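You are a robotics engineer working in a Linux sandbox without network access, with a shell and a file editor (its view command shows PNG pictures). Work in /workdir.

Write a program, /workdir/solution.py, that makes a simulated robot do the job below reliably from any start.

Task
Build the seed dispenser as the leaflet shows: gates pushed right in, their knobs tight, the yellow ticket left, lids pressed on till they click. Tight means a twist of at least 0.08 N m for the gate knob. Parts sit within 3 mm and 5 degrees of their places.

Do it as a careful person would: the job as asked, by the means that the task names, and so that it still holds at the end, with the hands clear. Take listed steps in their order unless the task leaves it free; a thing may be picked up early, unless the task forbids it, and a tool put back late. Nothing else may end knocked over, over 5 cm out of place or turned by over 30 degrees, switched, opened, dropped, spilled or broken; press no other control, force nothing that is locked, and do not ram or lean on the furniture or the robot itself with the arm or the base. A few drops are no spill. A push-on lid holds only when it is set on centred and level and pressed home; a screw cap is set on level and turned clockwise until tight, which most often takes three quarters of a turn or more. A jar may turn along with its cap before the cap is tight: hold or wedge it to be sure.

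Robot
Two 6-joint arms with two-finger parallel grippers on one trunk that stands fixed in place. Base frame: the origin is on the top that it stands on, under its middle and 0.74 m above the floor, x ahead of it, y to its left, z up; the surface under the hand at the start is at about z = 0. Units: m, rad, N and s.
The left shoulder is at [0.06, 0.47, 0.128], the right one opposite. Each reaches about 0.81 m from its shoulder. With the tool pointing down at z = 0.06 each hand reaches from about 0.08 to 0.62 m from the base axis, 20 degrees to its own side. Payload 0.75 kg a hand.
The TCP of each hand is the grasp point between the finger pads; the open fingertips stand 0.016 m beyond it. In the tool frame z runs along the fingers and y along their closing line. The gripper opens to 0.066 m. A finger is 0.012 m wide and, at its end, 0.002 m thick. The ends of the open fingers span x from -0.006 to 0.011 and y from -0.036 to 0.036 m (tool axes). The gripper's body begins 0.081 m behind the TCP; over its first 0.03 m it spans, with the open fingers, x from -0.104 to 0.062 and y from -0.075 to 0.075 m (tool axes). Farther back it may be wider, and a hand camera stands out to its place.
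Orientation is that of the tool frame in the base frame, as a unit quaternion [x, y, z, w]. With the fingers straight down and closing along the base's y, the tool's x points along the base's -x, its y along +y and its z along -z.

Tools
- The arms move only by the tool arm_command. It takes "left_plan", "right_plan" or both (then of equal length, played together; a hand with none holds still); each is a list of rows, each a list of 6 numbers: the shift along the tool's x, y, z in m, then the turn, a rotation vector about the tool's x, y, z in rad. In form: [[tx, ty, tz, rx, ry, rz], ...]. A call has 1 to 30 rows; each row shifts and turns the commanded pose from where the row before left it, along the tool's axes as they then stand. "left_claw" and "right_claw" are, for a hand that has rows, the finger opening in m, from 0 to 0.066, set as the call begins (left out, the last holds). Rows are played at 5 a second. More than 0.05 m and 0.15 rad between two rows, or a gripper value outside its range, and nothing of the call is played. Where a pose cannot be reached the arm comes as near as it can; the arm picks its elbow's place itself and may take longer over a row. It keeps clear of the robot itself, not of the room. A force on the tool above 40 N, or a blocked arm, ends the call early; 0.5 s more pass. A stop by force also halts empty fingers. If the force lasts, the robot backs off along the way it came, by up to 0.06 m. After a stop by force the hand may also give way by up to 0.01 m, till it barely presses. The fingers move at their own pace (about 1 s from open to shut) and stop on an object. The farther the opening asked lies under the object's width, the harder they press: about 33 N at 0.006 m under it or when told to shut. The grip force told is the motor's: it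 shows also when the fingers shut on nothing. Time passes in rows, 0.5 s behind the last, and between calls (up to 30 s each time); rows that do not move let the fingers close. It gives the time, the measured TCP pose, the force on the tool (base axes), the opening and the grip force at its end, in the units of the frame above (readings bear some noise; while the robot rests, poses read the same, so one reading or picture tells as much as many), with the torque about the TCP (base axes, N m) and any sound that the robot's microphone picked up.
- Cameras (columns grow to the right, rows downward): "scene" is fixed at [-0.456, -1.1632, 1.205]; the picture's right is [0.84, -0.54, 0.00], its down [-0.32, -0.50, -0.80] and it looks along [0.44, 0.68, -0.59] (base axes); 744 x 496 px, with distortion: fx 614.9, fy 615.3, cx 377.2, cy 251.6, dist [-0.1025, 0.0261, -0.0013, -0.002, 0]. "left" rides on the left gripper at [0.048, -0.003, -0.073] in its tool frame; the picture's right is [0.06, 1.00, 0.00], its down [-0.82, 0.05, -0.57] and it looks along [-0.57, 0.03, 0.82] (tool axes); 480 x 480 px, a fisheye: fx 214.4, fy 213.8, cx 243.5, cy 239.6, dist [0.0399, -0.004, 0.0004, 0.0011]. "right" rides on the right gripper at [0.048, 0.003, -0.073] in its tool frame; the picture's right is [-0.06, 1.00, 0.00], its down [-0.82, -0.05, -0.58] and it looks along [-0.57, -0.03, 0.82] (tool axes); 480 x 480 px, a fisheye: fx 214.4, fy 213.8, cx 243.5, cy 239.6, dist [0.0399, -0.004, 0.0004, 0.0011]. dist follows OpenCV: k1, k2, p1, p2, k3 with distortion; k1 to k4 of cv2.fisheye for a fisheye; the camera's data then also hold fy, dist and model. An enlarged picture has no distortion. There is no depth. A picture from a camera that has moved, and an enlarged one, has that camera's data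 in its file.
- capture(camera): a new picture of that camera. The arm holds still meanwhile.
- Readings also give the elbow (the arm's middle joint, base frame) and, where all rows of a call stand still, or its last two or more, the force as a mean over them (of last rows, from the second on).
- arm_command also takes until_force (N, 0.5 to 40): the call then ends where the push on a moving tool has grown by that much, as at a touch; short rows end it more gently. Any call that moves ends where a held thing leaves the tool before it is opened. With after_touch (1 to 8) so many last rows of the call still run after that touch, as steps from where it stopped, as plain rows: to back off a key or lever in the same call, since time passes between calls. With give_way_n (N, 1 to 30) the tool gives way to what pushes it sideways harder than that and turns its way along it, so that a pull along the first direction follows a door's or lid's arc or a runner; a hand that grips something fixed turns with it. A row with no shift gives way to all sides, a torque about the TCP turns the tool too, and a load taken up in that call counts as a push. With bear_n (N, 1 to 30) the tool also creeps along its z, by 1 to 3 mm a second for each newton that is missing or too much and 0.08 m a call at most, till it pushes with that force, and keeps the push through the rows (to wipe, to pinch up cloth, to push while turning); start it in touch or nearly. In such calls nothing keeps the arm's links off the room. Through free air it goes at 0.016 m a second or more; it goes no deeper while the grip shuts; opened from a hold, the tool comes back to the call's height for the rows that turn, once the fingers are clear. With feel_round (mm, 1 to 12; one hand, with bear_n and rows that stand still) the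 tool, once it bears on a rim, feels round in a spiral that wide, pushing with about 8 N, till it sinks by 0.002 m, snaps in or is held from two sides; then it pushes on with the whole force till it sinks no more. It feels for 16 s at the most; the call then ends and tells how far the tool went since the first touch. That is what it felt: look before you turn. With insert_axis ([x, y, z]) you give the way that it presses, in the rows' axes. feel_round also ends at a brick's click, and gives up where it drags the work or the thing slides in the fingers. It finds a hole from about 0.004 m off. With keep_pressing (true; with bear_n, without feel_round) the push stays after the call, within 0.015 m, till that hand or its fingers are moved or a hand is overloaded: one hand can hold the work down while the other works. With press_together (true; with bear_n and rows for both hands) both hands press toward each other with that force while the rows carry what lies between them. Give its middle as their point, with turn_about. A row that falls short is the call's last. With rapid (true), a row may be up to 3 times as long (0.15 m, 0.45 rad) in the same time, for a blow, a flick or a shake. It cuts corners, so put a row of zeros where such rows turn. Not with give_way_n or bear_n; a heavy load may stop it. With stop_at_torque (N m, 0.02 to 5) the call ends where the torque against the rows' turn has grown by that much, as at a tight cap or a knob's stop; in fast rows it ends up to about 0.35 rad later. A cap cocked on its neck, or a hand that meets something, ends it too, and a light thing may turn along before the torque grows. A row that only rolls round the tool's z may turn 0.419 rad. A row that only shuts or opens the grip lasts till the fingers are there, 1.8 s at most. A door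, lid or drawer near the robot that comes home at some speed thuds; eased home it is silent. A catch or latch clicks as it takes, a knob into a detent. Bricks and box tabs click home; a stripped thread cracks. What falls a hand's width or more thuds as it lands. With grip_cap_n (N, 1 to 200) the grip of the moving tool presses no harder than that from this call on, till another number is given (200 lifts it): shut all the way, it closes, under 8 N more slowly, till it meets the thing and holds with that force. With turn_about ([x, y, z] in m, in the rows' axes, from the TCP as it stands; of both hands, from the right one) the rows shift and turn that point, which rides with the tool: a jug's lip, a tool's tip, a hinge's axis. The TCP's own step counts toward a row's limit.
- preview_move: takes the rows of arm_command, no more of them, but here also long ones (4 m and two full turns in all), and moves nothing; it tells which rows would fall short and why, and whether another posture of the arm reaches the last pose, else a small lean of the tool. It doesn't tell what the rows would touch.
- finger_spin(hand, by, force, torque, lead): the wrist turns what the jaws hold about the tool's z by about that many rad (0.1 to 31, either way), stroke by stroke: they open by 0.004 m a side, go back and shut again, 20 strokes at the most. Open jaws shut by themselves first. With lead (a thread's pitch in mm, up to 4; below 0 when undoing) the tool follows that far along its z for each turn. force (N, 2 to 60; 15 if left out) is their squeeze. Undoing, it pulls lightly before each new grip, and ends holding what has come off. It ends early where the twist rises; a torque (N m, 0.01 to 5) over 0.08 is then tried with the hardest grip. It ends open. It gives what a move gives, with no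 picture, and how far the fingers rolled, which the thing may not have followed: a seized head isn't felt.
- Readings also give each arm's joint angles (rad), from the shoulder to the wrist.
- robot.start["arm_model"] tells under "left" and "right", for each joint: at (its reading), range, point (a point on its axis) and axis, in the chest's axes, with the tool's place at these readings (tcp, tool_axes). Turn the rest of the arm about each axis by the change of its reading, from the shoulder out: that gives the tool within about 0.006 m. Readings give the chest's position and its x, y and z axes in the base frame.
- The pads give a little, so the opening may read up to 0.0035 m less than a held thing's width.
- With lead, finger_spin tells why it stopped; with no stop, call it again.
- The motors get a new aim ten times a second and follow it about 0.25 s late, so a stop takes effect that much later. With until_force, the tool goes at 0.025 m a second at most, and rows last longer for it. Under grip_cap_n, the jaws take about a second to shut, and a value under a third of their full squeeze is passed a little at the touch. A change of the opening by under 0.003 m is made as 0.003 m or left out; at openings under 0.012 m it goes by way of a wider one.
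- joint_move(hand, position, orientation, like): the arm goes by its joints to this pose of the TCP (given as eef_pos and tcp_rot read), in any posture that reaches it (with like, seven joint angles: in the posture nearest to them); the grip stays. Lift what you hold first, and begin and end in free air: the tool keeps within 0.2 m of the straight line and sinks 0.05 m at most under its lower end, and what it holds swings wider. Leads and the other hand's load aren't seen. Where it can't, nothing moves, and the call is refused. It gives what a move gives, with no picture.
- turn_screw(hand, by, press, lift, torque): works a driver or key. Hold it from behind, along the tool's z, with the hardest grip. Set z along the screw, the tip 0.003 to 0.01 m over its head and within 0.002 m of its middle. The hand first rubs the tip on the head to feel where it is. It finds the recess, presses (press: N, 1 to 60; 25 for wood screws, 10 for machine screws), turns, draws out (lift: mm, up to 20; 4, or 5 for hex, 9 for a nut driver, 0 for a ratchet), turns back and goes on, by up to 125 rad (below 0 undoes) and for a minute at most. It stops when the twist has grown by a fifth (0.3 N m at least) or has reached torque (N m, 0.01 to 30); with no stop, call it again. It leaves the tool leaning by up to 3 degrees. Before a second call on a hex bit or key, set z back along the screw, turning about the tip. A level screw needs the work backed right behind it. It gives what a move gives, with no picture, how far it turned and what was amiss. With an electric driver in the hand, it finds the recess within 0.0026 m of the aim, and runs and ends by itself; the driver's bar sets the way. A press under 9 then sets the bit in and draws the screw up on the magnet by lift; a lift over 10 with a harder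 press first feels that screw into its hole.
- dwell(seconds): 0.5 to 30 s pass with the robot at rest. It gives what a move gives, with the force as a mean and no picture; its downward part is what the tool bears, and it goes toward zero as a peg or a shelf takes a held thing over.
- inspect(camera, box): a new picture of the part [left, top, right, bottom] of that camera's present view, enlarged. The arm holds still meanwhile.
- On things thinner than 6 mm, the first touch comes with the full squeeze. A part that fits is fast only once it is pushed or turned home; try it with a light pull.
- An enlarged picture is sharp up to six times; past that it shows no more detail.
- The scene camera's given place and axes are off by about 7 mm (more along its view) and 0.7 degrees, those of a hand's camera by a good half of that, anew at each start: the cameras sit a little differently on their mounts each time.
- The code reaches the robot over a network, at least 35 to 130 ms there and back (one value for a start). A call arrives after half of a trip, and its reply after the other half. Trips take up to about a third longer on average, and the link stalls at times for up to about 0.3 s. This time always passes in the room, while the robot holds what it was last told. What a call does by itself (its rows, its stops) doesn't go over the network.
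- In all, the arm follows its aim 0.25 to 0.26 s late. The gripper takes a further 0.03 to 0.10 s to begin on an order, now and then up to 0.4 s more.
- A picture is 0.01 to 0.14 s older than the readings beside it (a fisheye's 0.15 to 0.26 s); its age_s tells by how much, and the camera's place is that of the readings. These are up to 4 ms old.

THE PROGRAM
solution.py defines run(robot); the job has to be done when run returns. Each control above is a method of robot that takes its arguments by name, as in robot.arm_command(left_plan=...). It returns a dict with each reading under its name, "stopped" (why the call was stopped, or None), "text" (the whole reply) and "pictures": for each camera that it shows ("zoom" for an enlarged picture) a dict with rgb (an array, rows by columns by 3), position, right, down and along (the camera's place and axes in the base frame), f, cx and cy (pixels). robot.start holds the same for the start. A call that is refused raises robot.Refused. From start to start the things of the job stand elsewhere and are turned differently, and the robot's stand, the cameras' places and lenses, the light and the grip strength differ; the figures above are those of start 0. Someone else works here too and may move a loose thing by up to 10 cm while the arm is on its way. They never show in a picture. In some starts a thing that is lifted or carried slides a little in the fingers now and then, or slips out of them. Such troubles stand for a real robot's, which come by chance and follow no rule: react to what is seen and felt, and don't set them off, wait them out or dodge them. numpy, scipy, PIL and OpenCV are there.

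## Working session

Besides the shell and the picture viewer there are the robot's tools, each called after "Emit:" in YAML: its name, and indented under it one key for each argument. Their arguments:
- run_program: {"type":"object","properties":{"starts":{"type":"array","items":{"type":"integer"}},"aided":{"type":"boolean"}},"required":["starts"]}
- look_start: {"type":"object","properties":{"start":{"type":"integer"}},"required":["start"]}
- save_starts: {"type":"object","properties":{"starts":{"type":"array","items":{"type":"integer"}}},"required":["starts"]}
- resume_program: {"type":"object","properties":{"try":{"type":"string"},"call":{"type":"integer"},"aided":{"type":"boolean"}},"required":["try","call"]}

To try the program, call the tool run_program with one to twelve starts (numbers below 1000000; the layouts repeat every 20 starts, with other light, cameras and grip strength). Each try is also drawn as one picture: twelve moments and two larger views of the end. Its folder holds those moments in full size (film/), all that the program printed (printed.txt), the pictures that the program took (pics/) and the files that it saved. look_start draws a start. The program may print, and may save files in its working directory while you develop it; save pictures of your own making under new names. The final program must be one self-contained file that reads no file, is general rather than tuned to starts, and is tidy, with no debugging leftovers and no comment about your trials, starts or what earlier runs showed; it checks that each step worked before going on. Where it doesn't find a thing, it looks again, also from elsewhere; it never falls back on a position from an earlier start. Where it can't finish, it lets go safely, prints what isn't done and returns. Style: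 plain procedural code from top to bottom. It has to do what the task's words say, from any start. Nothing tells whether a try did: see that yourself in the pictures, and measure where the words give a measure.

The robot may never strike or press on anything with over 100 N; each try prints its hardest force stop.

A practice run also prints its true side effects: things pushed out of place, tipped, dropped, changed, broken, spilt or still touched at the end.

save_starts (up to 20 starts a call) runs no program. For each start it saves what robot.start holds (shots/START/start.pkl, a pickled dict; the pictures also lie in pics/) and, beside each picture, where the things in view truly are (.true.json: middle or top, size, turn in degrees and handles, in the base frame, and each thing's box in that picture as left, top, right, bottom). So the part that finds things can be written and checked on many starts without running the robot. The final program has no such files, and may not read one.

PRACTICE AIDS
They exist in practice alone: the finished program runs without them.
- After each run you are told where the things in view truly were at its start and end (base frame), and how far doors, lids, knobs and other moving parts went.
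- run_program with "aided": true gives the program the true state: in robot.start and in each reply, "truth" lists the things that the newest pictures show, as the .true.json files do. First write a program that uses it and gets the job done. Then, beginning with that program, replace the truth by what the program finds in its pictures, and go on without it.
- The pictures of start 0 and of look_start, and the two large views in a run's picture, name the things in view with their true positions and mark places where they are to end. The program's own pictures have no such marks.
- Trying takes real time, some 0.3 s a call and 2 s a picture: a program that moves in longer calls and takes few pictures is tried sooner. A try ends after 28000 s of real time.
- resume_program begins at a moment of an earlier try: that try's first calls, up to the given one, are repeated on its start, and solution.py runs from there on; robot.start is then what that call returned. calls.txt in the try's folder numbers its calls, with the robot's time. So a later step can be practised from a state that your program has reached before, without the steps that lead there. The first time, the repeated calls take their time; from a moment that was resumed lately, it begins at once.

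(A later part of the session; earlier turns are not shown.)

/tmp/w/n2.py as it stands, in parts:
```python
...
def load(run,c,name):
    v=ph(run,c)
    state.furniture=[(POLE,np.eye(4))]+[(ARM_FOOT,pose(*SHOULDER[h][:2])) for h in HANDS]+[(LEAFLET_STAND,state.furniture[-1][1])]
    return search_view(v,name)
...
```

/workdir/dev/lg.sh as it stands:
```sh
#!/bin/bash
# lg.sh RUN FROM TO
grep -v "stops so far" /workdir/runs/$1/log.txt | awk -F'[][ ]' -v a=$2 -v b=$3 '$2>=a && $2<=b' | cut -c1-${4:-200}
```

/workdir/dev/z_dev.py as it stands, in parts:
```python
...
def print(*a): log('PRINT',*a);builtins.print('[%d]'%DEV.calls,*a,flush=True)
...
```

```bash
cd /workdir; dev/lg.sh 040_start84 1180 1300 200 | head -120
```

```text
[1181 1663s]   accept #635 l foot m=0.43 n=3489 d [ 0.3 -0.1  0.1  0.  -0.2  0.1] sd [0.4 0.4 0.2 0.1 0.1 0.1]
[1181 1663s]   accept #636 l hopper 2 m=0.53 n=1377 d [-0.2 -0.1  0.3 -0.  -0.3  0.1] sd [0.2 0.2 0.2 0.1 0.1 0.1]
[1181 1663s]   accept #637 r foot m=0.46 n=2256 d [ 0.3 -0.1 -0.   0.  -0.   0.1] sd [0.4 0.4 0.2 0.1 0.1 0.1]
[1181 1663s]   accept #638 r hopper 2 m=0.56 n=1100 d [ 0.1 -0.2  0.   0.  -0.3  0. ] sd [0.2 0.2 0.2 0.1 0.1 0.1]
[1181 1663s]   accept #639 l ticket 1 m=0.78 n=108 d [ 0.1  0.1  0.3 -0.1  0.   0.1] sd [0.2 0.4 0.2 0.3 0.2 0.2]
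[1181 1663s]   accept #640 r ticket 1 m=0.77 n=71 d [ 0.1 -0.2  0.1 -0.1 -0.1  0.2] sd [0.3 0.4 0.2 0.3 0.2 0.2]
[1181 1663s]   LOOK ticket 1 True go 0.1 aside [-0.1  0.5  0. ] turn [-0.2  0.  -0.3]
[1181 1663s]   SITS ticket 1 True (0.0015,) proud 0.1 go 0.1 aside [-0.1  0.5  0. ] turn [-0.2  0.  -0.3]
[1186 1669s]   accept #641 l foot m=0.44 n=3987 d [-0.2 -0.1 -0.2  0.   0.1  0.1] sd [0.7 0.7 0.4 0.1 0.1 0.1]
[1186 1669s]   accept #642 l hopper 2 m=0.52 n=1476 d [ 0.  -0.   0.   0.   0.1  0.1] sd [0.3 0.3 0.3 0.1 0.1 0.1]
[1186 1669s]   accept #643 r foot m=0.49 n=2263 d [-0.1  0.5 -0.1  0.1  0.1 -0. ] sd [0.4 0.4 0.2 0.1 0.1 0.1]
[1186 1669s]   accept #644 r hopper 2 m=0.57 n=1099 d [0.  0.  0.1 0.  0.1 0. ] sd [0.2 0.2 0.2 0.1 0.1 0.1]
[1186 1669s]   accept #645 l ticket 1 m=0.66 n=84 d [0.8 0.1 0.3 0.1 1.2 0.2] sd [0.4 0.4 0.5 0.4 0.4 0.4]
[1186 1669s]   accept #646 r ticket 1 m=0.71 n=98 d [ 0.1  0.1 -0.   0.   0.1 -0.1] sd [0.3 0.4 0.3 0.3 0.3 0.3]
[1186 1669s]   LOOK ticket 1 True go 0.1 aside [0.6 0.1 0. ] turn [0.1 0.9 0.1]
[1186 1669s]   SITS ticket 1 True () proud 0.2 go 0.1 aside [0.6 0.1 0. ] turn [0.1 0.9 0.1]
[1186 1669s] CHECKPOINT done ticket 1 call 1186 real 3170 cpu 164
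[1186 1669s] STEP lid -1
[1186 1669s]   PLAN lid 1 8.2 right grip [ 0.  0. 17.] yaw 0 tilt 0 False cpu 164
[1186 1669s]   PLAN lid 2 7.6 right grip [ 0.  0. 17.] yaw 0 tilt 0 False cpu 164
[1187 1675s] GRASP right lid 2 grip [ 0.  0. 17.] yaw 0 tilt 0 [219. -27.   0.  -0.  -0.   6.]
[1189 1680s]   accept #647 r lid 2 m=0.79 n=221 d [ 0.  -1.9 -1.6  0.3 -0.3 -0. ] sd [1.4 1.4 0.9 0.3 0.3 0.6]
[1189 1680s]   support lid 2 124
[1191 1682s]   accept #648 r lid 2 m=0.76 n=205 d [ 0.1 -0.2  0.1  0.2 -0.3  0. ] sd [0.8 0.8 0.3 0.2 0.2 0.5]
[1191 1682s]   support lid 2 107
[1196 1688s]   opening 6.6 grip 33.1
[1198 1690s]   accept #649 r lid 2 m=0.61 n=183 d [ 1.4 -0.3  0.7  0.5 -1.4  0.3] sd [1.6 0.4 1.5 1.  2.  1. ]
[1198 1690s]   in hand [-1.4 -0.3 -1.1 -0.4 -1.7 -0.2]
[1198 1690s]   PLAN lid 2 7.9 right held False cpu 165
[1198 1690s] PUT right lid 2 [300. -20.   0.   0.   0. 180.]
[1201 1700s]   accept #650 r lid 2 m=0.66 n=173 d [-0.   0.6  0.1 -0.3 -0.  -0.2] sd [1.1 0.2 1.  0.5 1.2 0.4]
[1201 1700s]   in hand [-1.4  0.1 -1.1 -0.2 -1.7 -0.1]
[1209 1708s]   accept #651 r lid 2 m=0.78 n=204 d [-0.9  0.8  0.5 -0.5 -0.4  0.1] sd [2.5 2.5 0.9 0.3 0.3 2.1]
[1209 1708s]   support lid 2 110
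[1209 1708s]   PLAN lid 1 8.1 right grip [ 0.  0. 17.] yaw 0 tilt 0 False cpu 166
[1209 1708s]   PLAN lid 2 5.2 left grip [ 0.  0. 19.] yaw 0 tilt 50 True cpu 166
[1211 1717s] GRASP left lid 2 grip [ 0.  0. 19.] yaw 0 tilt 50 [ 302.  -20.    0.   -0.   -0. -179.]
[1212 1717s]    > arm_command left hand out of reach, approached as far as the arm can: row 7 (row 7: the arm can't take that pose from this posture; short by 0.015 m and 0.017 rad)
[1213 1720s]    > arm_command left hand out of reach, approached as far as the arm can: row 1 (row 1: the arm can't take that pose from this posture; short by 0.017 m and 0.017 rad)
[1213 1720s] PRINT Trouble: the left arm is held up.
[1213 1720s] RECOVER {'left': ([], 0.0238), 'right': ([], 0.0238)} set()
[1213 1720s] CHECKPOINT trouble call 1213 real 3256 cpu 167
[1216 1734s]    > arm_command left hand out of reach, approached as far as the arm can: row 8 (row 8: the arm is stretched; short by 0.006 m and 0.0 rad)
[1217 1736s]    > arm_command left hand out of reach, approached as far as the arm can: row 1 (row 1: the arm is stretched; short by 0.005 m and 0.0 rad)
[1218 1737s]    > arm_command left hand out of reach, approached as far as the arm can: row 2 (row 2: the arm is stretched; short by 0.008 m and 0.017 rad)
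[1223 1743s] STEP lid -1
[1223 1743s]   PLAN lid 1 7.2 right grip [ 0.  0. 17.] yaw 0 tilt 0 False cpu 168
[1223 1743s]   PLAN lid 2 5.2 left grip [ 0.  0. 19.] yaw 0 tilt 50 True cpu 168
[1223 1743s] GRASP left lid 2 grip [ 0.  0. 19.] yaw 0 tilt 50 [ 302.  -20.    0.   -0.   -0. -179.]
[1224 1743s]    > arm_command left hand out of reach, approached as far as the arm can: row 7 (row 7: the arm is stretched; short by 0.011 m and 0.052 rad)
[1225 1747s]    > arm_command left hand out of reach, approached as far as the arm can: row 20 (row 20: the arm would meet the robot's body; short by 0.007 m and 0.017 rad)
[1225 1751s] PRINT Trouble: the left arm is held up.
[1225 1751s] RECOVER {'left': ([], 0.0238), 'right': ([], 0.0238)} set()
[1225 1751s] CHECKPOINT trouble call 1225 real 3296 cpu 169
[1235 1781s] STEP lid -1
[1235 1781s]   PLAN lid 1 7.2 right grip [ 0.  0. 17.] yaw 0 tilt 0 False cpu 169
[1235 1781s]   PLAN lid 2 5.2 left grip [ 0.  0. 19.] yaw 0 tilt 50 True cpu 169
[1235 1781s] GRASP left lid 2 grip [ 0.  0. 19.] yaw 0 tilt 50 [ 302.  -20.    0.   -0.   -0. -179.]
[1236 1781s]    > arm_command left hand out of reach, approached as far as the arm can: row 8 (row 8: the arm is stretched; short by 0.011 m and 0.0 rad)
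[1237 1791s]    > arm_command left hand out of reach, approached as far as the arm can: row 2 (row 2: the arm is stretched; short by 0.033 m and 0.087 rad)
[1238 1792s]    > arm_command left hand out of reach, approached as far as the arm can: row 22 (row 22: joint 4 at its end (1 is at the shoulder); short by 0.026 m and 0.017 rad)
[1238 1797s] PRINT Trouble: the left arm is held up.
[1238 1797s] RECOVER {'left': ([], 0.0238), 'right': ([], 0.0238)} set()
[1238 1797s] CHECKPOINT trouble call 1238 real 3352 cpu 176
[1240 1804s]    > arm_command left hand out of reach, approached as far as the arm can: row 21 (row 21: the arm is stretched; short by 0.007 m and 0.017 rad)
[1241 1809s]    > arm_command left hand out of reach, approached as far as the arm can: row 1 (row 1: the arm is stretched; short by 0.007 m and 0.017 rad)
[1242 1810s]    > arm_command left hand out of reach, approached as far as the arm can: row 1 (row 1: the arm is stretched; short by 0.008 m and 0.017 rad)
[1243 1810s]    > arm_command left hand out of reach, approached as far as the arm can: row 1 (row 1: the arm is stretched; short by 0.006 m and 0.017 rad)
[1244 1811s]    > arm_command left hand out of reach, approached as far as the arm can: row 1 (row 1: the arm is stretched; short by 0.006 m and 0.017 rad)
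[1245 1812s]    > arm_command left hand out of reach, approached as far as the arm can: row 1 (row 1: the arm is stretched; short by 0.004 m and 0.017 rad)
[1246 1813s]    > arm_command left hand out of reach, approached as far as the arm can: row 1 (row 1: the arm is stretched; short by 0.004 m and 0.017 rad)
[1249 1817s] PRINT Trouble: the left arm can't reach where it has to.
[1249 1817s] RECOVER {'left': ([], 0.0357), 'right': ([], 0.0238)} set()
[1249 1817s] CHECKPOINT trouble call 1249 real 3374 cpu 176
[1250 1817s]    > arm_command left hand out of reach, approached as far as the arm can: row 17 (row 17: the arm is stretched; short by 0.006 m and 0.017 rad)
[1260 1848s] STEP lid -1
[1260 1848s]   PLAN lid 1 7.2 right grip [ 0.  0. 17.] yaw 0 tilt 0 False cpu 176
[1260 1848s]   PLAN lid 2 5.2 left grip [ 0.  0. 19.] yaw 0 tilt 50 True cpu 176
[1260 1848s] GRASP left lid 2 grip [ 0.  0. 19.] yaw 0 tilt 50 [ 302.  -20.    0.   -0.   -0. -179.]
[1260 1848s] PRINT Trouble: the left arm has no free way.
[1260 1848s] RECOVER {'left': ([], 0.0479), 'right': ([], 0.0238)} set()
[1260 1848s] CHECKPOINT trouble call 1260 real 3419 cpu 184
[1262 1864s] PRINT Trouble: the left arm was stopped: stopped in row 6 (left hand): the force on the tool passed its limit at 45 N (the readings are from after the stop); the commanded pose is now the
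[1262 1864s] RECOVER {'left': ([], 0.0473), 'right': ([], 0.0238)} set()
[1262 1864s] CHECKPOINT trouble call 1262 real 3436 cpu 184
[1264 1868s] PRINT Trouble: the left arm was stopped: stopped in row 10 (left hand): the force on the tool passed its limit at 45 N (the readings are from after the stop); the commanded pose is now th
[1264 1868s] RECOVER {'left': ([], 0.0406), 'right': ([], 0.0238)} set()
[1264 1868s] CHECKPOINT trouble call 1264 real 3440 cpu 184
[1266 1871s] PRINT Trouble: the left arm was stopped: stopped in row 10 (left hand): the force on the tool passed its limit at 46 N (the readings are from after the stop); the commanded pose is now th
[1266 1871s] RECOVER {'left': ([], 0.0403), 'right': ([], 0.0238)} set()
[1266 1871s] CHECKPOINT trouble call 1266 real 3444 cpu 184
[1268 1875s] PRINT Trouble: the left arm was stopped: stopped in row 10 (left hand): the force on the tool passed its limit at 48 N (the readings are from after the stop); the commanded pose is now th
[1268 1875s] PUSH GATE 1
[1272 1887s]   accept #652 l foot m=0.52 n=4228 d [ 0.3 -0.7  0.  -0.1  0.1  0. ] sd [1.3 1.4 1.  0.3 0.3 0.3]
[1272 1887s]   accept #653 l spout 2 m=0.50 n=1323 d [-0.  -0.  -0.1 -0.1  0.1  0.1] sd [0.4 0.4 0.3 0.2 0.2 0.2]
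[1272 1887s]   accept #654 l gate 1 m=0.53 n=248 d [-1.   0.1  0.8  0.1  0.2 -0. ] sd [2.5 0.5 0.4 0.3 0.3 0.8]
[1272 1887s]   LOOK gate 1 True go 0.7 aside [0.  0.  0.4] turn [ 0.   0.1 -0. ]
[1272 1887s] PUSH GATE -1
[1274 1892s]   accept #655 l foot m=0.53 n=2152 d [ 0.6  0.2 -0.1 -0.   0.  -0.1] sd [1.1 1.2 0.9 0.2 0.2 0.3]
[1274 1892s]   accept #656 l spout 1 m=0.49 n=1332 d [-0.1  0.  -0.1 -0.  -0.1  0.1] sd [0.4 0.3 0.3 0.2 0.2 0.2]
[1274 1892s]   accept #657 l gate 2 m=0.59 n=243 d [-0.5  0.6  0.4  0.  -0.  -0.2] sd [2.5 0.5 0.4 0.3 0.3 0.8]
[1274 1892s]   LOOK gate 2 True go 0.3 aside [0.  0.3 0.2] turn [-0.  -0.  -0.3]
[1275 1899s] PRINT Not done: the right lid.
[1275 1899s] PRINT Not done: the left lid.
[1275 1899s] PRINT 17 of 19 parts are mounted.
[1275 1899s] PRINT END mounted 17 real 3480 cpu 188
```

```bash
cd /workdir; cat src/c_kin.py src/f_move.py
```

```text
# ---------------------------------------------------------------- the arms' kinematics

HANDS = ("left", "right")
SHOULDER = {"left": np.array([0.06, 0.47, 0.128]), "right": np.array([0.06, -0.47, 0.128])}
MIRROR = {"left": np.array([-1, 1, 1, -1, 1, -1]), "right": np.ones(6)}
UPPER_ARM, FOREARM, WRIST = np.array([0.05955, 0, 0.3]), 0.3, 0.1997
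LINKS = np.array([[0, 0, 0], [0, 0, 0], UPPER_ARM, [0, 0, FOREARM], [0, 0, 0], [0, 0, 0]])
AXES = np.eye(3)[[2, 1, 1, 2, 1, 2]]
LOWEST = np.array([-2.95, -1.75, 0.45, -2.95, -1.75, -2.95])
HIGHEST = np.array([2.95, 1.17, 2.9, 2.95, 2.14, 2.95])


def arm_frames(hand, q):
    """The tool's pose at the joint angles q, and the place and axis of each joint."""
    R, at = np.eye(3), SHOULDER[hand]
    places, axes = [], []
    for link, axis, sign, angle in zip(LINKS, AXES, MIRROR[hand], q):
        at = at + R @ link
        places.append(at)
        axes.append(R @ axis * sign)
        R = R @ turn(axis * sign * angle)
    T = np.eye(4)
    T[:3, :3], T[:3, 3] = R, at + WRIST * R[:, 2]
    return T, np.array(places), np.array(axes)


def tool_at(hand, q):
    return arm_frames(hand, q)[0]


def jacobian(hand, q):
    """How the tool moves (base axes) with each joint."""
    T, places, axes = arm_frames(hand, q)
    return np.vstack([np.cross(axes, T[:3, 3] - places).T, axes.T])


def postures(hand, T):
    """The joint angles that put the tool at each of the poses T with the wrist bent down; nan where there are none."""
    x, y, z = (T[:, :3, 3] - WRIST * T[:, :3, 2] - SHOULDER[hand]).T
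    upper, lean = np.linalg.norm(UPPER_ARM), np.arctan2(UPPER_ARM[0], UPPER_ARM[2])
    cosine = (x * x + y * y + z * z - upper ** 2 - FOREARM ** 2) / (2 * upper * FOREARM)
    bend, waist = np.arccos(cosine.clip(-1, 1)), np.arctan2(y, x)
    shoulder = np.arctan2(np.hypot(x, y), z) - np.arctan2(FOREARM * np.sin(bend), upper + FOREARM * cosine) - lean
    c, s, down, out = np.cos(waist), np.sin(waist), np.cos(shoulder + bend + lean), np.sin(shoulder + bend + lean)
    M = np.array([[c * down, s * down, -out], [-s, c, 0 * c], [c * out, s * out, down]]).transpose(2, 0, 1) @ T[:, :3, :3]
    q = MIRROR[hand] * np.array([waist, shoulder, bend + lean, np.arctan2(M[:, 1, 2], M[:, 0, 2]),
                                 np.arccos(M[:, 2, 2].clip(-1, 1)), np.arctan2(M[:, 2, 1], -M[:, 2, 0])]).T
    q[(np.abs(cosine) > 1) | (q < LOWEST).any(1) | (q > HIGHEST).any(1) | (q[:, 4] < 0.25)] = np.nan
    return q


def joints_for(hand, T):
    q = postures(hand, T[None])[0]
    return None if np.isnan(q[0]) else q


def read_joints(reply, hand):
    """The joint angles of a reply, refined by its finer reading of the tool's place."""
    q = np.array(reply[hand + "_joint angles"])[[0, 1, 3, 4, 5, 6]]
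    J = jacobian(hand, q)[:3]
    miss = reply[hand + "_eef_pos"] - tool_at(hand, q)[:3, 3]
    return q + J.T @ np.linalg.solve(J @ J.T + 0.01 * np.eye(3), miss)


def camera_pose(picture):
    u, _, v = np.linalg.svd(np.c_[picture["right"], picture["down"], picture["along"]])
    C = np.eye(4)
    C[:3, :3], C[:3, 3] = u @ v, picture["position"]
    return C


def pointing(x, y, z, yaw=0.0, tilt=0.0):
    """A tool pose with the fingers down, closing along y and the camera in front, turned by yaw and
    then tilted about the closing line so that the fingers point away from the camera's side."""
    return pose(x, y, z, yaw, 180 - tilt)


def weight_on_joints(hand, q):
    """Roughly the torque that the arm's own weight puts on each joint."""
    T, places, axes = arm_frames(hand, q)
    torque = np.zeros(6)
    for weight, at, joints in ((8, places[1:3].mean(0), 2), (7, places[2:4].mean(0), 3), (9, places[3] + 0.07 * T[:3, 2], 6)):
        arm = at - places[:joints]
        torque[:joints] += weight * (arm[:, 0] * axes[:joints, 1] - arm[:, 1] * axes[:joints, 0])
    return torque


# ---------------------------------------------------------------- moving

# How far a joint's command goes before the joint turns back.
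FRICTION = np.array([0.08, 0, 0.15, 0.15, 0.15, 0.15]) * DEG
# How far a joint hangs below its command for each N m that it bears, by what it last did.
SAG_LIFTING, SAG_RESTING, SAG_LOWERING = 0.25 * DEG, 0.12 * DEG, 0.05 * DEG
PARKED = {"left": pointing(0.27, 0.42, 0.26), "right": pointing(0.25, -0.36, 0.26)}


def note(reply):
    state.reply = reply
    state.clicked = state.clicked or any(sound in reply["text"] for sound in ("click", "snap"))
    for hand in HANDS:
        state.q[hand] = read_joints(reply, hand)
    refresh()
    return reply


def joints_to(hand, T):
    """The joint readings at which the tool is truly at T, or None if it is out of reach."""
    wanted = T
    for attempt in range(3):
        q = joints_for(hand, wanted)
        if q is None:
            return None
        wanted = wanted @ inv(true_tool(hand, q)) @ T
    return joints_for(hand, wanted)


def reach_for(hand, T):
    q = joints_to(hand, T)
    if q is None:
        raise Trouble("the %s arm can't reach where it has to" % hand)
    return q


def span(hand, a, b):
    """How far the tool's far ends move between two sets of joint angles."""
    d = untwist(inv(tool_at(hand, a)) @ tool_at(hand, b))
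    return max(np.linalg.norm(d[:3]), 0.25 * np.linalg.norm(d[3:]), 0.25 * np.abs(b - a).max())


def subdivide(hand, path, step):
    points = [path[0]]
    for end in path[1:]:
        start = points[-1]
        middle = (start + end) / 2
        count = int(np.ceil((span(hand, start, middle) + span(hand, middle, end)) / step - 1e-6))
        points += [start + (end - start) * (k + 1) / count for k in range(count)]
    return points


def lose_aim(hand):
    """After a stop, or a move that the robot made by itself, its command is known only roughly."""
    state.aim[hand] = state.q[hand]
    state.unsure.add(hand)


def regain_aim(hand):
    if hand in state.unsure:
        state.unsure.remove(hand)
        T, state.aim[hand] = tool_at(hand, state.q[hand]), state.q[hand]
        note(state.robot.joint_move(hand=hand, position=T[:3, 3].tolist(),
                                    orientation=Rotation.from_matrix(T[:3, :3]).as_quat().tolist()))


def send(hand, path, step=0.025, rest=0, claw=None):
    """Commands the arm along joint angles, at most step a row, and then rests for some rows."""
    poses = [tool_at(hand, q) for q in subdivide(hand, [state.aim[hand]] + list(path), step)]
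    rows = [untwist(inv(a) @ b).tolist() for a, b in zip(poses, poses[1:])] + [[0.0] * 6] * max(rest, 2 - len(poses))
    for first in range(0, len(rows), 30):
        order = {hand + "_plan": rows[first:first + 30]}
        if claw is not None:
            order[hand + "_claw"] = float(np.clip(claw, 0, 0.066))
        if note(state.robot.arm_command(**order))["stopped"]:
            lose_aim(hand)
            raise Trouble("the %s arm was stopped: %s" % (hand, state.reply["stopped"]))
    state.aim[hand] = path[-1]


def set_claw(hand, opening):
    send(hand, [state.aim[hand]], rest=2, claw=opening)
    for attempt in range(4):
        before = opening_of(hand)
        send(hand, [state.aim[hand]])
        if abs(opening_of(hand) - before) < 0.0004:
            break


def shoulder_slack(hand, way):
    """How far the shoulder's command has to go before the joint follows it down (way 1) or up (way -1)."""
    sag, load = (state.q[hand] - state.aim[hand])[1], weight_on_joints(hand, state.q[hand])[1]
    return way * max(0, way * (sag - load * (SAG_LOWERING if way > 0 else 0.95 * SAG_LIFTING)))


def slack(hand, change):
    """What a change of the joints needs on top to get over their friction."""
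    way = np.sign(change) * (np.abs(change) > np.array([0.02, 0.1, 0.02, 0.02, 0.02, 0.02]) * DEG)
    extra = np.where(way != state.way[hand], way * FRICTION, 0)
    state.way[hand] = np.where(way != 0, way, state.way[hand])
    extra[1] = shoulder_slack(hand, way[1])
    return extra


def nudge(hand, T, point=(0, 0, 0)):
    """Moves the command by as much as a point of the tool is off its place at the true pose T.
    The shoulder turns back only with a jerk, so the other joints make small moves of that kind for it."""
    here = where(hand)
    skewed = untwist(inv(here) @ T)[3:]
    U = here @ twist(np.r_[0, 0, 0, 0.7 * skewed * max(0, 1 - 0.25 * DEG / (np.linalg.norm(skewed) + 1e-9))])
    U[:3, 3] += carry(T, point) - carry(U, point)
    change = reach_for(hand, U) - reach_for(hand, here)
    if abs(change[1]) < 0.4 * DEG and abs(shoulder_slack(hand, np.sign(change[1]))) > 0.7 * DEG:
        J = jacobian(hand, state.q[hand])
        J = np.vstack([J[:3] - skew(here[:3, :3] @ point) @ J[3:], 0.06 * J[3:]])
        change = np.linalg.lstsq(J * [1, 0, 1, 1, 1, 1], J @ change, rcond=None)[0]
    send(hand, [state.aim[hand] + change + slack(hand, change)], 0.01)


def steer(hand, T, point=(0, 0, 0), within=1.0, tries=5):
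    """Brings a point of the tool to within so many mm of its place at the pose T."""
    for attempt in range(tries):
        if np.abs(carry(T, point) - carry(where(hand), point)).max() < within * MM:
            break
        nudge(hand, T, point)


def glide(hand, T, step=0.012, rest=0):
    """A straight move to the true pose T."""
    start = where(hand)
    change = untwist(inv(start) @ T)
    count = max(1, int(np.ceil(max(np.linalg.norm(change[:3]), 0.25 * np.linalg.norm(change[3:])) / step)))
    path = [reach_for(hand, start @ twist(change * k / count)) for k in range(count + 1)]
    offset = state.aim[hand] - path[0] + slack(hand, path[-1] - path[0])
    send(hand, [q + offset for q in path[1:]], 0.03, rest)


def relax(hand):
    """Takes the push off the arm, so that it doesn't spring when the fingers open."""
    sag = SAG_RESTING * weight_on_joints(hand, state.q[hand]) * [0, 1, 1, 0, 0, 0]
    send(hand, [state.q[hand] + state.droop[hand] - sag], 0.006)


def raised(T, height):
    return pose(0, 0, height) @ T


def backed(T, distance):
    return T @ pose(0, 0, -distance)


# ---------------------------------------------------------------- keeping clear

def as_obstacles(bodies):
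    """Bodies with the bounds that make a quick first test."""
    return {"bodies": [(model, inv(T)) for model, T in bodies],
            "low": np.array([carry(T, corners_of(model)).min(0) for model, T in bodies]),
            "high": np.array([carry(T, corners_of(model)).max(0) for model, T in bodies])}


def obstacles_for(hand, but=(), other_arm=True, extra=()):
    """All that a hand must not meet."""
    bodies = thing_bodies(list(but) + held_in(hand)) + state.furniture + state.keep_out + list(extra)
    return as_obstacles(bodies + (arm_bodies(other_hand(hand)) if other_arm else []))


def some_points(model):
    return model["points"][::max(1, len(model["points"]) // 200)]


def gap_to(model, points, enough):
    points = points[((points > model["low"] - enough) & (points < model["high"] + enough)).all(1)]
    return (model["planes"][:, :, :3] @ points.T + model["planes"][:, :, 3:]).max(1).min() if len(points) else enough


def clearance(bodies, obstacles, enough=0.02, floor=True):
    """The least gap between some bodies and the obstacles or the table, told up to enough."""
    least = enough
    for model, T in bodies:
        points = carry(T, some_points(model))
        least = min(least, points[:, 2].min() if floor else least)
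        near = (obstacles["low"] < points.max(0) + enough).all(1) & (obstacles["high"] > points.min(0) - enough).all(1)
        for k in np.flatnonzero(near):
            other, back = obstacles["bodies"][k]
            least = min(least, gap_to(other, carry(back, points), enough),
                        gap_to(model, carry(inv(back @ T), some_points(other)), enough))
    return least


def arm_clearance(hand, q, obstacles, opening=None):
    T = true_tool(hand, q)
    bodies = hand_bodies(T, opening_of(hand) if opening is None else opening) + link_bodies(hand, q)
    return clearance(bodies + [(MODELS[kind_of(name)], T @ state.value[name]) for name in held_in(hand)], obstacles, 0.03)


def lifted(q, angle):
    """The same posture with the upper arm drawn back, which raises the hand and brings it in."""
    return (q + np.array([0, -1, 0.25, 0, 0.5, 0]) * angle).clip(LOWEST, HIGHEST)


def straightened(path, free):
    """A path without its needless corners, and without its start."""
    if len(path) < 2:
        return []
    farthest = next((k for k in range(len(path) - 1, 1, -1) if free(path[0], path[k])), 1)
    return [path[farthest]] + straightened(path[farthest:], free)


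def wander(start, goal, free):
    """A way between two postures, found by growing a random tree from each, or None."""
    dice, trees = np.random.default_rng(0), ([[start]], [[goal]])
    for count in range(500):
        grown, other = trees[count % 2], trees[1 - count % 2]
        target = lifted(dice.normal((start + goal) / 2, 0.5), 0.3).clip(LOWEST + [0, 0, 0.2, 0, 2.2, 0], HIGHEST)
        way = min(grown, key=lambda w: np.linalg.norm(w[-1] - target))
        q = way[-1] + (target - way[-1]) * min(1, dice.uniform(0.1, 0.5) / np.linalg.norm(target - way[-1]))
        if free(way[-1], q):
            grown.append(way + [q])
            back = min(other, key=lambda w: np.linalg.norm(w[-1] - q))
            if free(q, back[-1]):
                whole = (grown[-1] + back[::-1])[::-1 if count % 2 else 1]
                return straightened(whole, free)
    return None


def find_path(hand, goal):
    """Joint angles by which the arm gets to the goal in free air, or None."""
    start, obstacles = state.q[hand], obstacles_for(hand)
    ends = [(true_tool(hand, q)[:3, 3], arm_clearance(hand, q, obstacles)) for q in (start, goal)]

    def free(a, b):
        for q in subdivide(hand, [a, b], 0.015)[1:]:
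            at = true_tool(hand, q)[:3, 3]
            needed = min([0.024] + [0.7 * gap + 0.12 * np.linalg.norm(at - end) - 0.001 for end, gap in ends])
            if arm_clearance(hand, q, obstacles) < needed:
                return False
        return True

    def ways_out(q):
        ways = []
        for back, up in ((0, 0), (0.06, 0), (0.13, 0), (0, 0.07), (0, 0.14)):
            first = joints_for(hand, raised(backed(tool_at(hand, q), back), up)) if back or up else q
            if first is not None and free(q, first):
                for angle in (0, 0.1, 0.2, 0.35, 0.5, 0.7, 0.9):
                    if not free(first, lifted(first, angle)):
                        break
                    ways.append((3 * (back + up) + angle, [first, lifted(first, angle)]))
        return ways

    if free(start, goal):
        return [goal]
    pairs = [(a + b, out, home) for (a, out), (b, home) in product(ways_out(start), ways_out(goal))]
    for _, out, home in sorted(pairs, key=lambda pair: pair[0])[:150]:
        if free(out[-1], home[-1]):
            return out + home[::-1] + [goal]
    return wander(start, goal, free)


def travel(hand, T, claw=None, rest=2):
    """Takes the tool through free air to the true pose T."""
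    regain_aim(hand)
    goal = reach_for(hand, T)
    path = find_path(hand, goal)
    if path is None and not state.parked[other_hand(hand)]:
        park(other_hand(hand))
        path = find_path(hand, goal)
    if path is None:
        raise Trouble("the %s arm has no free way" % hand)
    state.parked[hand] = False
    path = subdivide(hand, [state.q[hand]] + path, 0.028)
    last = path[max(0, len(path) - 2)]
    path = path[:-1] + [last + (goal - last) * share for share in (0.6, 0.9, 1)]
    send(hand, [q - np.where(q < before, SAG_LIFTING, SAG_LOWERING) * weight_on_joints(hand, q) * [0, 1, 1, 0, 0, 0]
                for before, q in zip(path, path[1:])], 0.035, rest, claw)
    state.way[hand] = np.sign(goal - last)
    state.droop[hand] = (goal - state.q[hand]) * [0, 0, 0, 1, 1, 1]
    if rest and span(hand, goal, state.q[hand]) > 0.03:
        raise Trouble("the %s arm is held up" % hand)


def park(hand):
    if not state.parked[hand]:
        state.parked[hand] = True
        travel(hand, PARKED[hand], rest=0)
        state.parked[hand] = True
```

```bash
cd /workdir; python - <<'E'
import pickle,numpy as np
np.set_printoptions(precision=2,suppress=True,linewidth=200)
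m=pickle.load(open('runs/040_start84/moves.pkl','rb'))
print(len(m), m[0])
for r in m:
    if 1180<=r[0]<=1270 and r[1]=='left':
        print(r[0],np.array(r[2]),np.array(r[3]),np.array(r[4])[:3,3] if np.array(r[4]).ndim==2 else r[4],np.array(r[5]))
E
```

```text
881 (2, 'left', array([0.72, 0.19, 1.38, 0.  , 1.59, 0.72]), array([ 0.23, -0.46,  1.91, -0.  ,  1.69,  0.23]), array([ 0.23, -0.48,  1.91, -0.  ,  1.69,  0.23]), [2.9, -1.3, 1.0], [-0.01, -0.14, 0.01])
1182 [ 0.66  0.1   1.35  0.33  1.36 -0.96] [ 0.66  0.1   1.35  0.33  1.36 -0.96] [ 0.67  0.09  1.35  0.33  1.35 -0.96] [-2.5  2.3 -2.9]
1183 [ 0.66  0.1   1.35  0.33  1.36 -0.96] [ 0.66  0.1   1.35  0.33  1.37 -0.96] [ 0.67  0.09  1.35  0.33  1.35 -0.96] [-3.1  1.9 -1.6]
1184 [ 0.66  0.1   1.35  0.33  1.37 -0.96] [ 0.62  0.09  1.25  0.33  1.49 -0.95] [ 0.62  0.06  1.24  0.34  1.49 -0.95] [ 0.  -0.7 -1.6]
1187 [ 0.62  0.09  1.25  0.33  1.49 -0.95] [ 0.28 -0.46  1.91 -0.09  1.7   0.2 ] [ 0.28 -0.47  1.91 -0.09  1.7   0.21] [ 3.  -0.5  2. ]
1213 [ 0.28 -0.46  1.91 -0.09  1.7   0.21] [ 0.52 -1.1   2.07 -0.13  2.05  0.42] [ 1.52  0.65  1.37 -1.04  1.24  1.86] [ 0.9 -0.6  2.6]
1218 [ 0.52 -1.1   2.07 -0.13  2.05  0.42] [-0.79  0.46  0.23  0.08  2.09 -0.03] [ 0.52 -1.1   2.06 -1.04  1.24  1.86] [ 1.  -0.8  0.5]
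1219 [-0.79  0.46  0.23  0.08  2.09 -0.03] [-0.79  0.46  0.23  0.08  2.09 -0.03] [ 0.52 -1.1   2.06 -1.04  1.24  1.86] [0.9 0.9 0.7]
1220 [-0.79  0.46  0.23  0.08  2.09 -0.03] [-0.79  0.46  0.24  0.08  2.08 -0.03] [ 0.52 -1.1   2.06 -1.04  1.24  1.86] [-0.8 -1.5 -0.2]
1221 [-0.79  0.46  0.24  0.08  2.08 -0.03] [-0.79  0.46  0.24  0.08  2.08 -0.03] [ 0.52 -1.1   2.06 -1.04  1.24  1.86] [-0.3 -0.1 -0.4]
1225 [-0.79  0.44  0.28  0.08  2.06 -0.03] [ 0.71 -0.8   2.83 -0.73  1.27  0.95] [ 1.52  0.65  1.38 -1.04  1.24  1.86] [ 2.9 -1.  -0.1]
1229 [ 0.71 -0.8   2.83 -0.73  1.27  0.95] [-1.34 -0.15  1.51 -0.2   0.61 -0.61] [ 0.71 -0.8   2.82 -1.04  1.24  1.86] [-0.6 -3.9 -2.6]
1230 [-1.34 -0.15  1.51 -0.2   0.61 -0.61] [-1.34 -0.14  1.51 -0.2   0.61 -0.61] [ 0.71 -0.8   2.82 -1.04  1.24  1.86] [-1.2 -3.  -1.6]
1231 [-1.34 -0.14  1.51 -0.2   0.61 -0.61] [-1.34 -0.14  1.51 -0.2   0.6  -0.61] [ 0.71 -0.8   2.82 -1.04  1.24  1.86] [-1.1 -3.  -2. ]
1232 [-1.34 -0.14  1.51 -0.2   0.6  -0.61] [-1.34 -0.14  1.51 -0.2   0.6  -0.61] [ 0.71 -0.8   2.82 -1.04  1.24  1.86] [-0.9 -1.1 -1.4]
1233 [-1.34 -0.14  1.51 -0.2   0.6  -0.61] [-1.4  -0.13  1.46 -0.09  0.6  -0.68] [ 0.72 -0.91  2.88 -1.04  1.29  1.86] [-0.5 -2.7 -1.4]
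1238 [-1.4  -0.13  1.46 -0.09  0.6  -0.68] [-2.04 -0.08  2.48 -3.06  0.54  1.52] [ 1.52  0.65  1.38 -1.04  1.24  1.86] [0.2 0.5 2.3]
1246 [-2.04 -0.08  2.48 -3.06  0.54  1.52] [-1.76  0.96  0.27 -1.71  0.5   0.38] [-2.04 -0.09  2.47 -1.04  1.24  1.86] [-0.9 -1.4  0.2]
1247 [-1.76  0.96  0.27 -1.71  0.5   0.38] [-1.76  0.96  0.27 -1.7   0.5   0.37] [-2.04 -0.09  2.47 -1.04  1.24  1.86] [-0.3 -1.   0.6]
1248 [-1.76  0.96  0.27 -1.7   0.5   0.37] [-1.75  0.97  0.25 -1.69  0.5   0.36] [-2.04 -0.09  2.47 -1.04  1.24  1.86] [-0.5 -0.5  0.7]
1249 [-1.75  0.97  0.25 -1.69  0.5   0.36] [-1.75  0.97  0.25 -1.69  0.5   0.36] [-2.04 -0.09  2.47 -1.04  1.24  1.86] [-1.   0.2  0.1]
1253 [-1.75  0.97  0.25 -1.69  0.5   0.36] [-1.39  1.02  0.93 -0.55  1.08 -0.33] [-1.75  0.95  0.24  0.33  1.2   0.7 ] [ 0.9 10.  -3.6]
1254 [-1.39  1.02  0.93 -0.55  1.08 -0.33] [-1.39  1.02  0.93 -0.55  1.08 -0.33] [-1.75  0.95  0.24  0.33  1.2   0.7 ] [ 1.7  9.5 -3.8]
1255 [-1.39  1.02  0.93 -0.55  1.08 -0.33] [-1.39  1.02  0.95 -0.55  1.07 -0.33] [-1.75  0.95  0.24  0.33  1.2   0.7 ] [-0.1  1.2 -2.7]
1256 [-1.39  1.02  0.95 -0.55  1.07 -0.33] [-1.39  1.02  0.95 -0.55  1.07 -0.33] [-1.75  0.95  0.24  0.33  1.2   0.7 ] [-0.7  1.  -3.2]
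1257 [-1.39  1.02  0.95 -0.55  1.07 -0.33] [-1.33  0.89  1.13 -0.57  1.08 -0.26] [-1.73  0.86  0.29  0.35  1.25  0.7 ] [ 1.3  8.2 -3.3]
1258 [-1.33  0.89  1.13 -0.57  1.08 -0.26] [-1.21  0.69  1.3  -0.52  1.19 -0.33] [-1.73  0.74  0.24  0.38  1.4   0.61] [ 3.3  6.2 -2.2]
```

```bash
cd /workdir; grep -c "out of reach" runs/*/log.txt | grep -v ":0"; grep -h "out of reach" runs/0[34]*/log.txt | grep -v "^\[12[0-9][0-9] 1[78]" | cut -c1-220 | head -20; sed -n 1212,1220p runs/040_start84/calls.txt | cut -c1-300
```

```text
runs/034_start7/log.txt:1
runs/037_start9/log.txt:4
runs/040_start84/log.txt:18
[1323 3866s]    > arm_command left hand out of reach, approached as far as the arm can: row 17 (row 17: the arm would meet the robot's body; short by 0.002 m and 0.07 rad)
[1330 1503s]    > arm_command left hand out of reach, approached as far as the arm can: row 2 (row 2: the arm would meet the other arm; short by 0.004 m and 0.0 rad)
[1331 1504s]    > arm_command left hand out of reach, approached as far as the arm can: row 1 (row 1: the arm would meet the other arm; short by 0.009 m and 0.0 rad)
[1332 1505s]    > arm_command left hand out of reach, approached as far as the arm can: row 1 (row 1: the arm would meet the other arm; short by 0.009 m and 0.0 rad)
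[1333 1506s]    > arm_command left hand out of reach, approached as far as the arm can: row 2 (row 2: the arm would meet the other arm; short by 0.005 m and 0.0 rad)
1212 1719.7 s arm_command
1213 1720.5 s arm_command
1214 1727.1 s arm_command
1215 1733.8 s arm_command
1216 1736.0 s arm_command
1217 1736.8 s arm_command
1218 1737.8 s arm_command
1219 1739.1 s arm_command
1220 1740.3 s arm_command
```

```bash
cd /workdir; cat src/m_main.py src/j_take.py
```

```text
# ---------------------------------------------------------------- the job

def back_off(hand):
    """Draws an empty hand back from whatever it was at, and up over whatever may have fallen."""
    if opening_of(hand) < 0.06:
        set_claw(hand, max(opening_of(hand) + 0.012, state.grip[hand].opening if hand in state.grip else 0))
    for back, up in ((0.04, 0), (0, min(0.08, 0.16 - where(hand)[2, 3]))):
        T = raised(backed(where(hand), back), up)
        if back + up > 0 and joints_to(hand, T) is not None:
            glide(hand, T, 0.009)


def recover(seat=None):
    """Finds out what the hands still hold, and where the things are that have gone astray."""
    for hand in HANDS:
        regain_aim(hand)
        relax(hand)
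        send(hand, [state.aim[hand]], rest=3)
        for name in held_in(hand):
            if fills_grip(hand, state.grip[hand]):
                loosen(name, about_pinch(name, SLIDING))
            elif seat and is_near(name, seat):
                believe(name, seat.holder, seat.pose, spread(2, 2))
            else:
                believe(name, None, level(where(name)), ANYHOW)
                state.astray.add(name)
        if not held_in(hand) and not state.parked[hand]:
            back_off(hand)
    for name in held_in("left") if seat and state.astray else ():
        if is_fast(name, seat):
            believe(name, seat.holder, seat.pose, spread(2, 2))
            back_off("left")
        else:
            draw_out(name, seat)
    for name in sorted(state.astray):
        find_again(name)
        state.astray.remove(name)


def mount(seat):
    """One step of the leaflet."""
    if (seat.kind, seat.side) not in state.mounted:
        names = [name for name in state.things if kind_of(name) == seat.kind and name not in state.mounted.values()]
        if seat.kind == "ticket":
            names = [state.tickets[seat.side]]
        install("left", fetch(names, seat), seat)


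def persist(step, *seat):
    """Does a step, and tries it again after each trouble. Tells whether it got done."""
    state.clicked = False
    for attempt in range(9):
        try:
            if attempt:
                recover(*seat)
            step(*seat)
            return True
        except (Trouble, state.robot.Refused, np.linalg.LinAlgError) as trouble:
            print("Trouble: %s." % trouble.args[0])
            state.astray.update(trouble.args[1:] if isinstance(trouble, Trouble) else ())
    return False


def empty_hands(seat):
    """Sets down what the hands still hold."""
    for name in held_in("left") + held_in("right"):
        if seat and is_fast(name, seat):
            believe(name, seat.holder, seat.pose, spread(2, 2))
            withdraw("left")
        else:
            if seat:
                draw_out(name, seat)
            set_aside(name)


def leave():
    """Takes the hands clear. What they couldn't set down is lowered onto whatever lies below."""
    for hand in HANDS:
        for name in held_in(hand):
            lower = [joints_to(hand, raised(where(hand), -depth)) for depth in np.arange(0.003, 0.4, 0.003)]
            free = list(takewhile(lambda q: q is not None and arm_clearance(hand, q, obstacles_for(hand)) > 0, lower))
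            if free:
                glide(hand, true_tool(hand, free[-1]), 0.006, rest=2)
            believe(name, None, where(name), ANYHOW)
            back_off(hand)
        park(hand)


def run(robot):
    start_beliefs(robot)
    seat = None
    if persist(survey):
        for kind, side in LEAFLET:
            seat = seat_for(kind, side)
            if not persist(mount, seat):
                break
            if kind == "knob":
                persist(push_gate, seat_for("gate", side))
    state.astray.clear()
    if persist(empty_hands, seat):
        for side in SIDES:
            if ("knob", side) in state.mounted and not persist(push_gate, seat_for("gate", side)):
                state.doubts.append(state.mounted["gate", side])
    state.astray.clear()
    persist(leave)
    for kind, side in LEAFLET:
        part = {1: "left ", -1: "right ", 0: ""}[side] + kind
        if (kind, side) not in state.mounted:
            print("Not done: the %s." % part)
        elif state.mounted[kind, side] in state.doubts:
            print("The %s may not sit right." % part)
    print("%d of %d parts are mounted." % (len(state.mounted) - 1, len(LEAFLET)))
# ---------------------------------------------------------------- taking and leaving parts

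JUST_TAKEN = spread((1.5, 0.3, 1.5), (1, 2, 1))
SLIDING = spread((1, 0.1, 1), (0.3, 1.2, 0.3))
NUDGED = spread((0.7, 0.7, 0.01), (0.01, 0.01, 0.4))


def standing_on(name):
    """The thing on the table that carries a part, or the part itself."""
    return name if state.parent[name] in (None,) + HANDS else standing_on(state.parent[name])


def check_facing(view, name):
    """Makes sure which way a part faces that looks much the same from several sides."""
    turns = [np.eye(4)] + LOOKALIKES.get(kind_of(name), [])
    supports = [support_for(view, name, where(name) @ turned) for turned in turns]
    if max(supports) > supports[0] + 10:
        believe(name, state.parent[name], state.value[name] @ turns[np.argmax(supports)], spread(1.5, 1.5))
        raise Trouble("the %s faces another way" % kind_of(name))


def look_at_loose(hand, name):
    """Learns the exact place of a part that is to be taken."""
    base = standing_on(name)
    if state.parent[base] is None:
        loosen(base, in_own_axes(where(base), NUDGED, (0, 0, 0)))
    view = photograph(hand, outline_of(with_contents(base)), 0.1)
    for thing in dict.fromkeys([base, name]):
        if not sense(view, with_contents(thing)) and state.parent[base] is None:
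            raise Trouble("the %s is not where it was" % kind_of(thing), thing)
    check_facing(view, name)


def fills_grip(hand, grip):
    return max(0.001, grip.width - 0.004) < opening_of(hand) < grip.width + 0.003


def check_held(hand, name):
    """Makes sure that a part is still in the fingers, and looks how it lies in them."""
    if not fills_grip(hand, state.grip[hand]):
        raise Trouble("the %s has left the fingers" % kind_of(name))
    sense_together([photograph(hand, outline_of([name]), 0.1)], name)


def close_on(hand, name, grip, turned):
    """Shuts the fingers on a part, which they draw to their middle and turn their way."""
    set_claw(hand, 0.0)
    if not fills_grip(hand, grip):
        grip.cost += 2
        raise Trouble("the fingers missed the " + kind_of(name), *([name] if state.parent[name] is None else []))
    off = untwist(PINCH @ inv(where(hand)) @ where(name) @ turned @ grip.tool @ inv(PINCH)) * [1, 0, 1, 0, 1, 0]
    state.value[name] = inv(PINCH) @ twist(off) @ PINCH @ inv(grip.tool)
    believe(name, hand, state.value[name], about_pinch(name, JUST_TAKEN))
    state.grip[hand] = grip


def grasp(hand, name, grip, turned):
    """Goes to a part, looking again on the way, and shuts the fingers on it."""
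    def goal(distance):
        return backed(where(name) @ turned @ grip.tool, distance)

    travel(hand, goal(0.06), claw=grip.opening)
    look_at_loose(hand, name)
    glide(hand, goal(0.03), rest=2)
    look_at_loose(hand, name)
    nudge(hand, goal(0.024))
    nudge(hand, goal(0.019))
    glide(hand, goal(0.003), 0.006)
    steer(hand, goal(0), within=1.2, tries=3)
    close_on(hand, name, grip, turned)


def take(hand, name, grip, turned):
    """Picks a loose part up and lifts it clear."""
    park(other_hand(hand))
    grasp(hand, name, grip, turned)
    glide(hand, raised(where(hand), 0.04), 0.008, rest=2)
    check_held(hand, name)


def withdraw(hand):
    set_claw(hand, state.grip[hand].opening)
    clear = backed(where(hand), 0.045)
    glide(hand, raised(where(hand), 0.045) if joints_to(hand, clear) is None else clear, 0.009, rest=2)


def put_down(hand, name, T):
    """Sets a held part down on the table."""
    travel(hand, raised(T, 0.03) @ inv(state.value[name]))
    loosen(name, about_pinch(name, SLIDING))
    check_held(hand, name)
    glide(hand, raised(T, 0.004) @ inv(state.value[name]), 0.006)
    for height in (0.001, -0.0015):
        nudge(hand, raised(T, height) @ inv(state.value[name]))
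    relax(hand)
    if stands(T):
        believe(name, None, level(where(name)), spread((2, 2, 0.2), (0.1, 0.1, 2)))
    else:
        believe(name, None, where(name), in_own_axes(T, FALLEN, middle_of(MODELS[kind_of(name)])))
    withdraw(hand)
    look_at_loose(hand, name)


def any_hold(name):
    return [(0, hand, grip) for hand in HANDS for grip in all_grips(kind_of(name))]


def set_aside(name):
    step = plan_moves(name, any_hold(name), 0)
    if step.cost == np.inf:
        raise Trouble("there is no room to set the %s down" % kind_of(name))
    put_down(step.hand, name, step.pose)


def make_room(name, goals):
    """Moves a loose part away that keeps the hands from another. Tells whether there was one to move."""
    loose = [other for other in state.things if state.parent[other] is None and other != name and kind_of(other) in GRIPS]
    loose.sort(key=lambda other: np.linalg.norm((where(other) - where(name))[:2, 3]))
    for count in range(1, 5):
        wanted = plan_moves(name, goals, 1.5, loose[:count])
        if wanted.cost < np.inf:
            step = plan_moves(loose[count - 1], any_hold(loose[count - 1]), 9)
            if step.cost < np.inf:
                take(step.hand, step.name, step.grip, inv(where(step.name)) @ step.pose)
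                state.keep_out = [(PATCH, pose(*where(name)[:2, 3]))]
                set_aside(step.name)
                state.keep_out = []
                return True
    return False


def bring(names, goals):
    """Gets one of some like parts into one of the holds that will do. Tells which part it is."""
    for moves in range(12):
        held = [name for name in names if state.parent[name] in HANDS]
        step = min((plan_moves(name, goals, 1.5 + moves / 2) for name in held or names), key=lambda step: step.cost)
        if step.cost == np.inf:
            if held or not make_room(names[0], goals):
                break
        elif held:
            put_down(step.hand, step.name, step.pose)
        else:
            take(step.hand, step.name, step.grip, inv(where(step.name)) @ step.pose)
            if step.last:
                return step.name
    raise Trouble("no hand can take the " + kind_of(names[0]), *(name for name in names if state.parent[name] is None))


def hand_over(name, offers):
    """Passes a part to the other hand, which takes it by one of some grips."""
    giver = state.parent[name]
    meeting = best_meeting(name, giver, hold_on(name), offers)
    if meeting.cost == np.inf:
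        raise Trouble("the hands can't meet")
    travel(giver, meeting.tool)
    loosen(name, about_pinch(name, SLIDING))
    check_held(giver, name)
    grasp(other_hand(giver), name, meeting.grip, meeting.turned)
    withdraw(giver)
    check_held(other_hand(giver), name)


def take_back(name, seat):
    """Takes hold again of a part that doesn't sit right in its seat."""
    grip = grip_in_seat(name, seat)
    if grip is None:
        state.mounted[seat.kind, seat.side] = name
        state.doubts.append(name)
        raise Trouble("the fingers can't get at the " + seat.kind)
    grasp("left", name, grip, np.eye(4))


def draw_out(name, seat):
    """Takes a held part that is at its seat straight back out."""
    if is_near(name, seat):
        way = where(seat.holder)[:3, :3] @ seat.out * (seat.approach - offset_from(name, seat)[0])
        glide("left", pose(*way) @ where("left"), 0.006, rest=2)


def fetch(names, seat):
    """Gets one of some like parts into the left hand, held so that it can be mounted. Tells which it is."""
    kind = kind_of(names[0])
    mounting = mounting_grips(kind, seat, names)
    if not mounting:
        raise Trouble("the %s's seat is out of reach" % kind)
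    for name in held_in("left") + held_in("right"):
        if name not in names:
            set_aside(name)
    for name in names:
        if state.parent[name] == seat.holder:
            take_back(name, seat)
    for name in held_in("left"):
        if is_fast(name, seat):
            return name
        draw_out(name, seat)
        if can_mount(name, seat):
            return name
    if kind not in GIVING_GRIPS:
        return bring(names, [(cost, "left", grip) for cost, grip in mounting])
    for name in held_in("left"):
        hand_over(name, giving_grips(name, mounting))
    if not held_in("right"):
        bring(names, [(cost, "right", grip) for cost, grip in giving_grips(names[0], mounting)])
    hand_over(held_in("right")[0], mounting)
    return held_in("left")[0]
```

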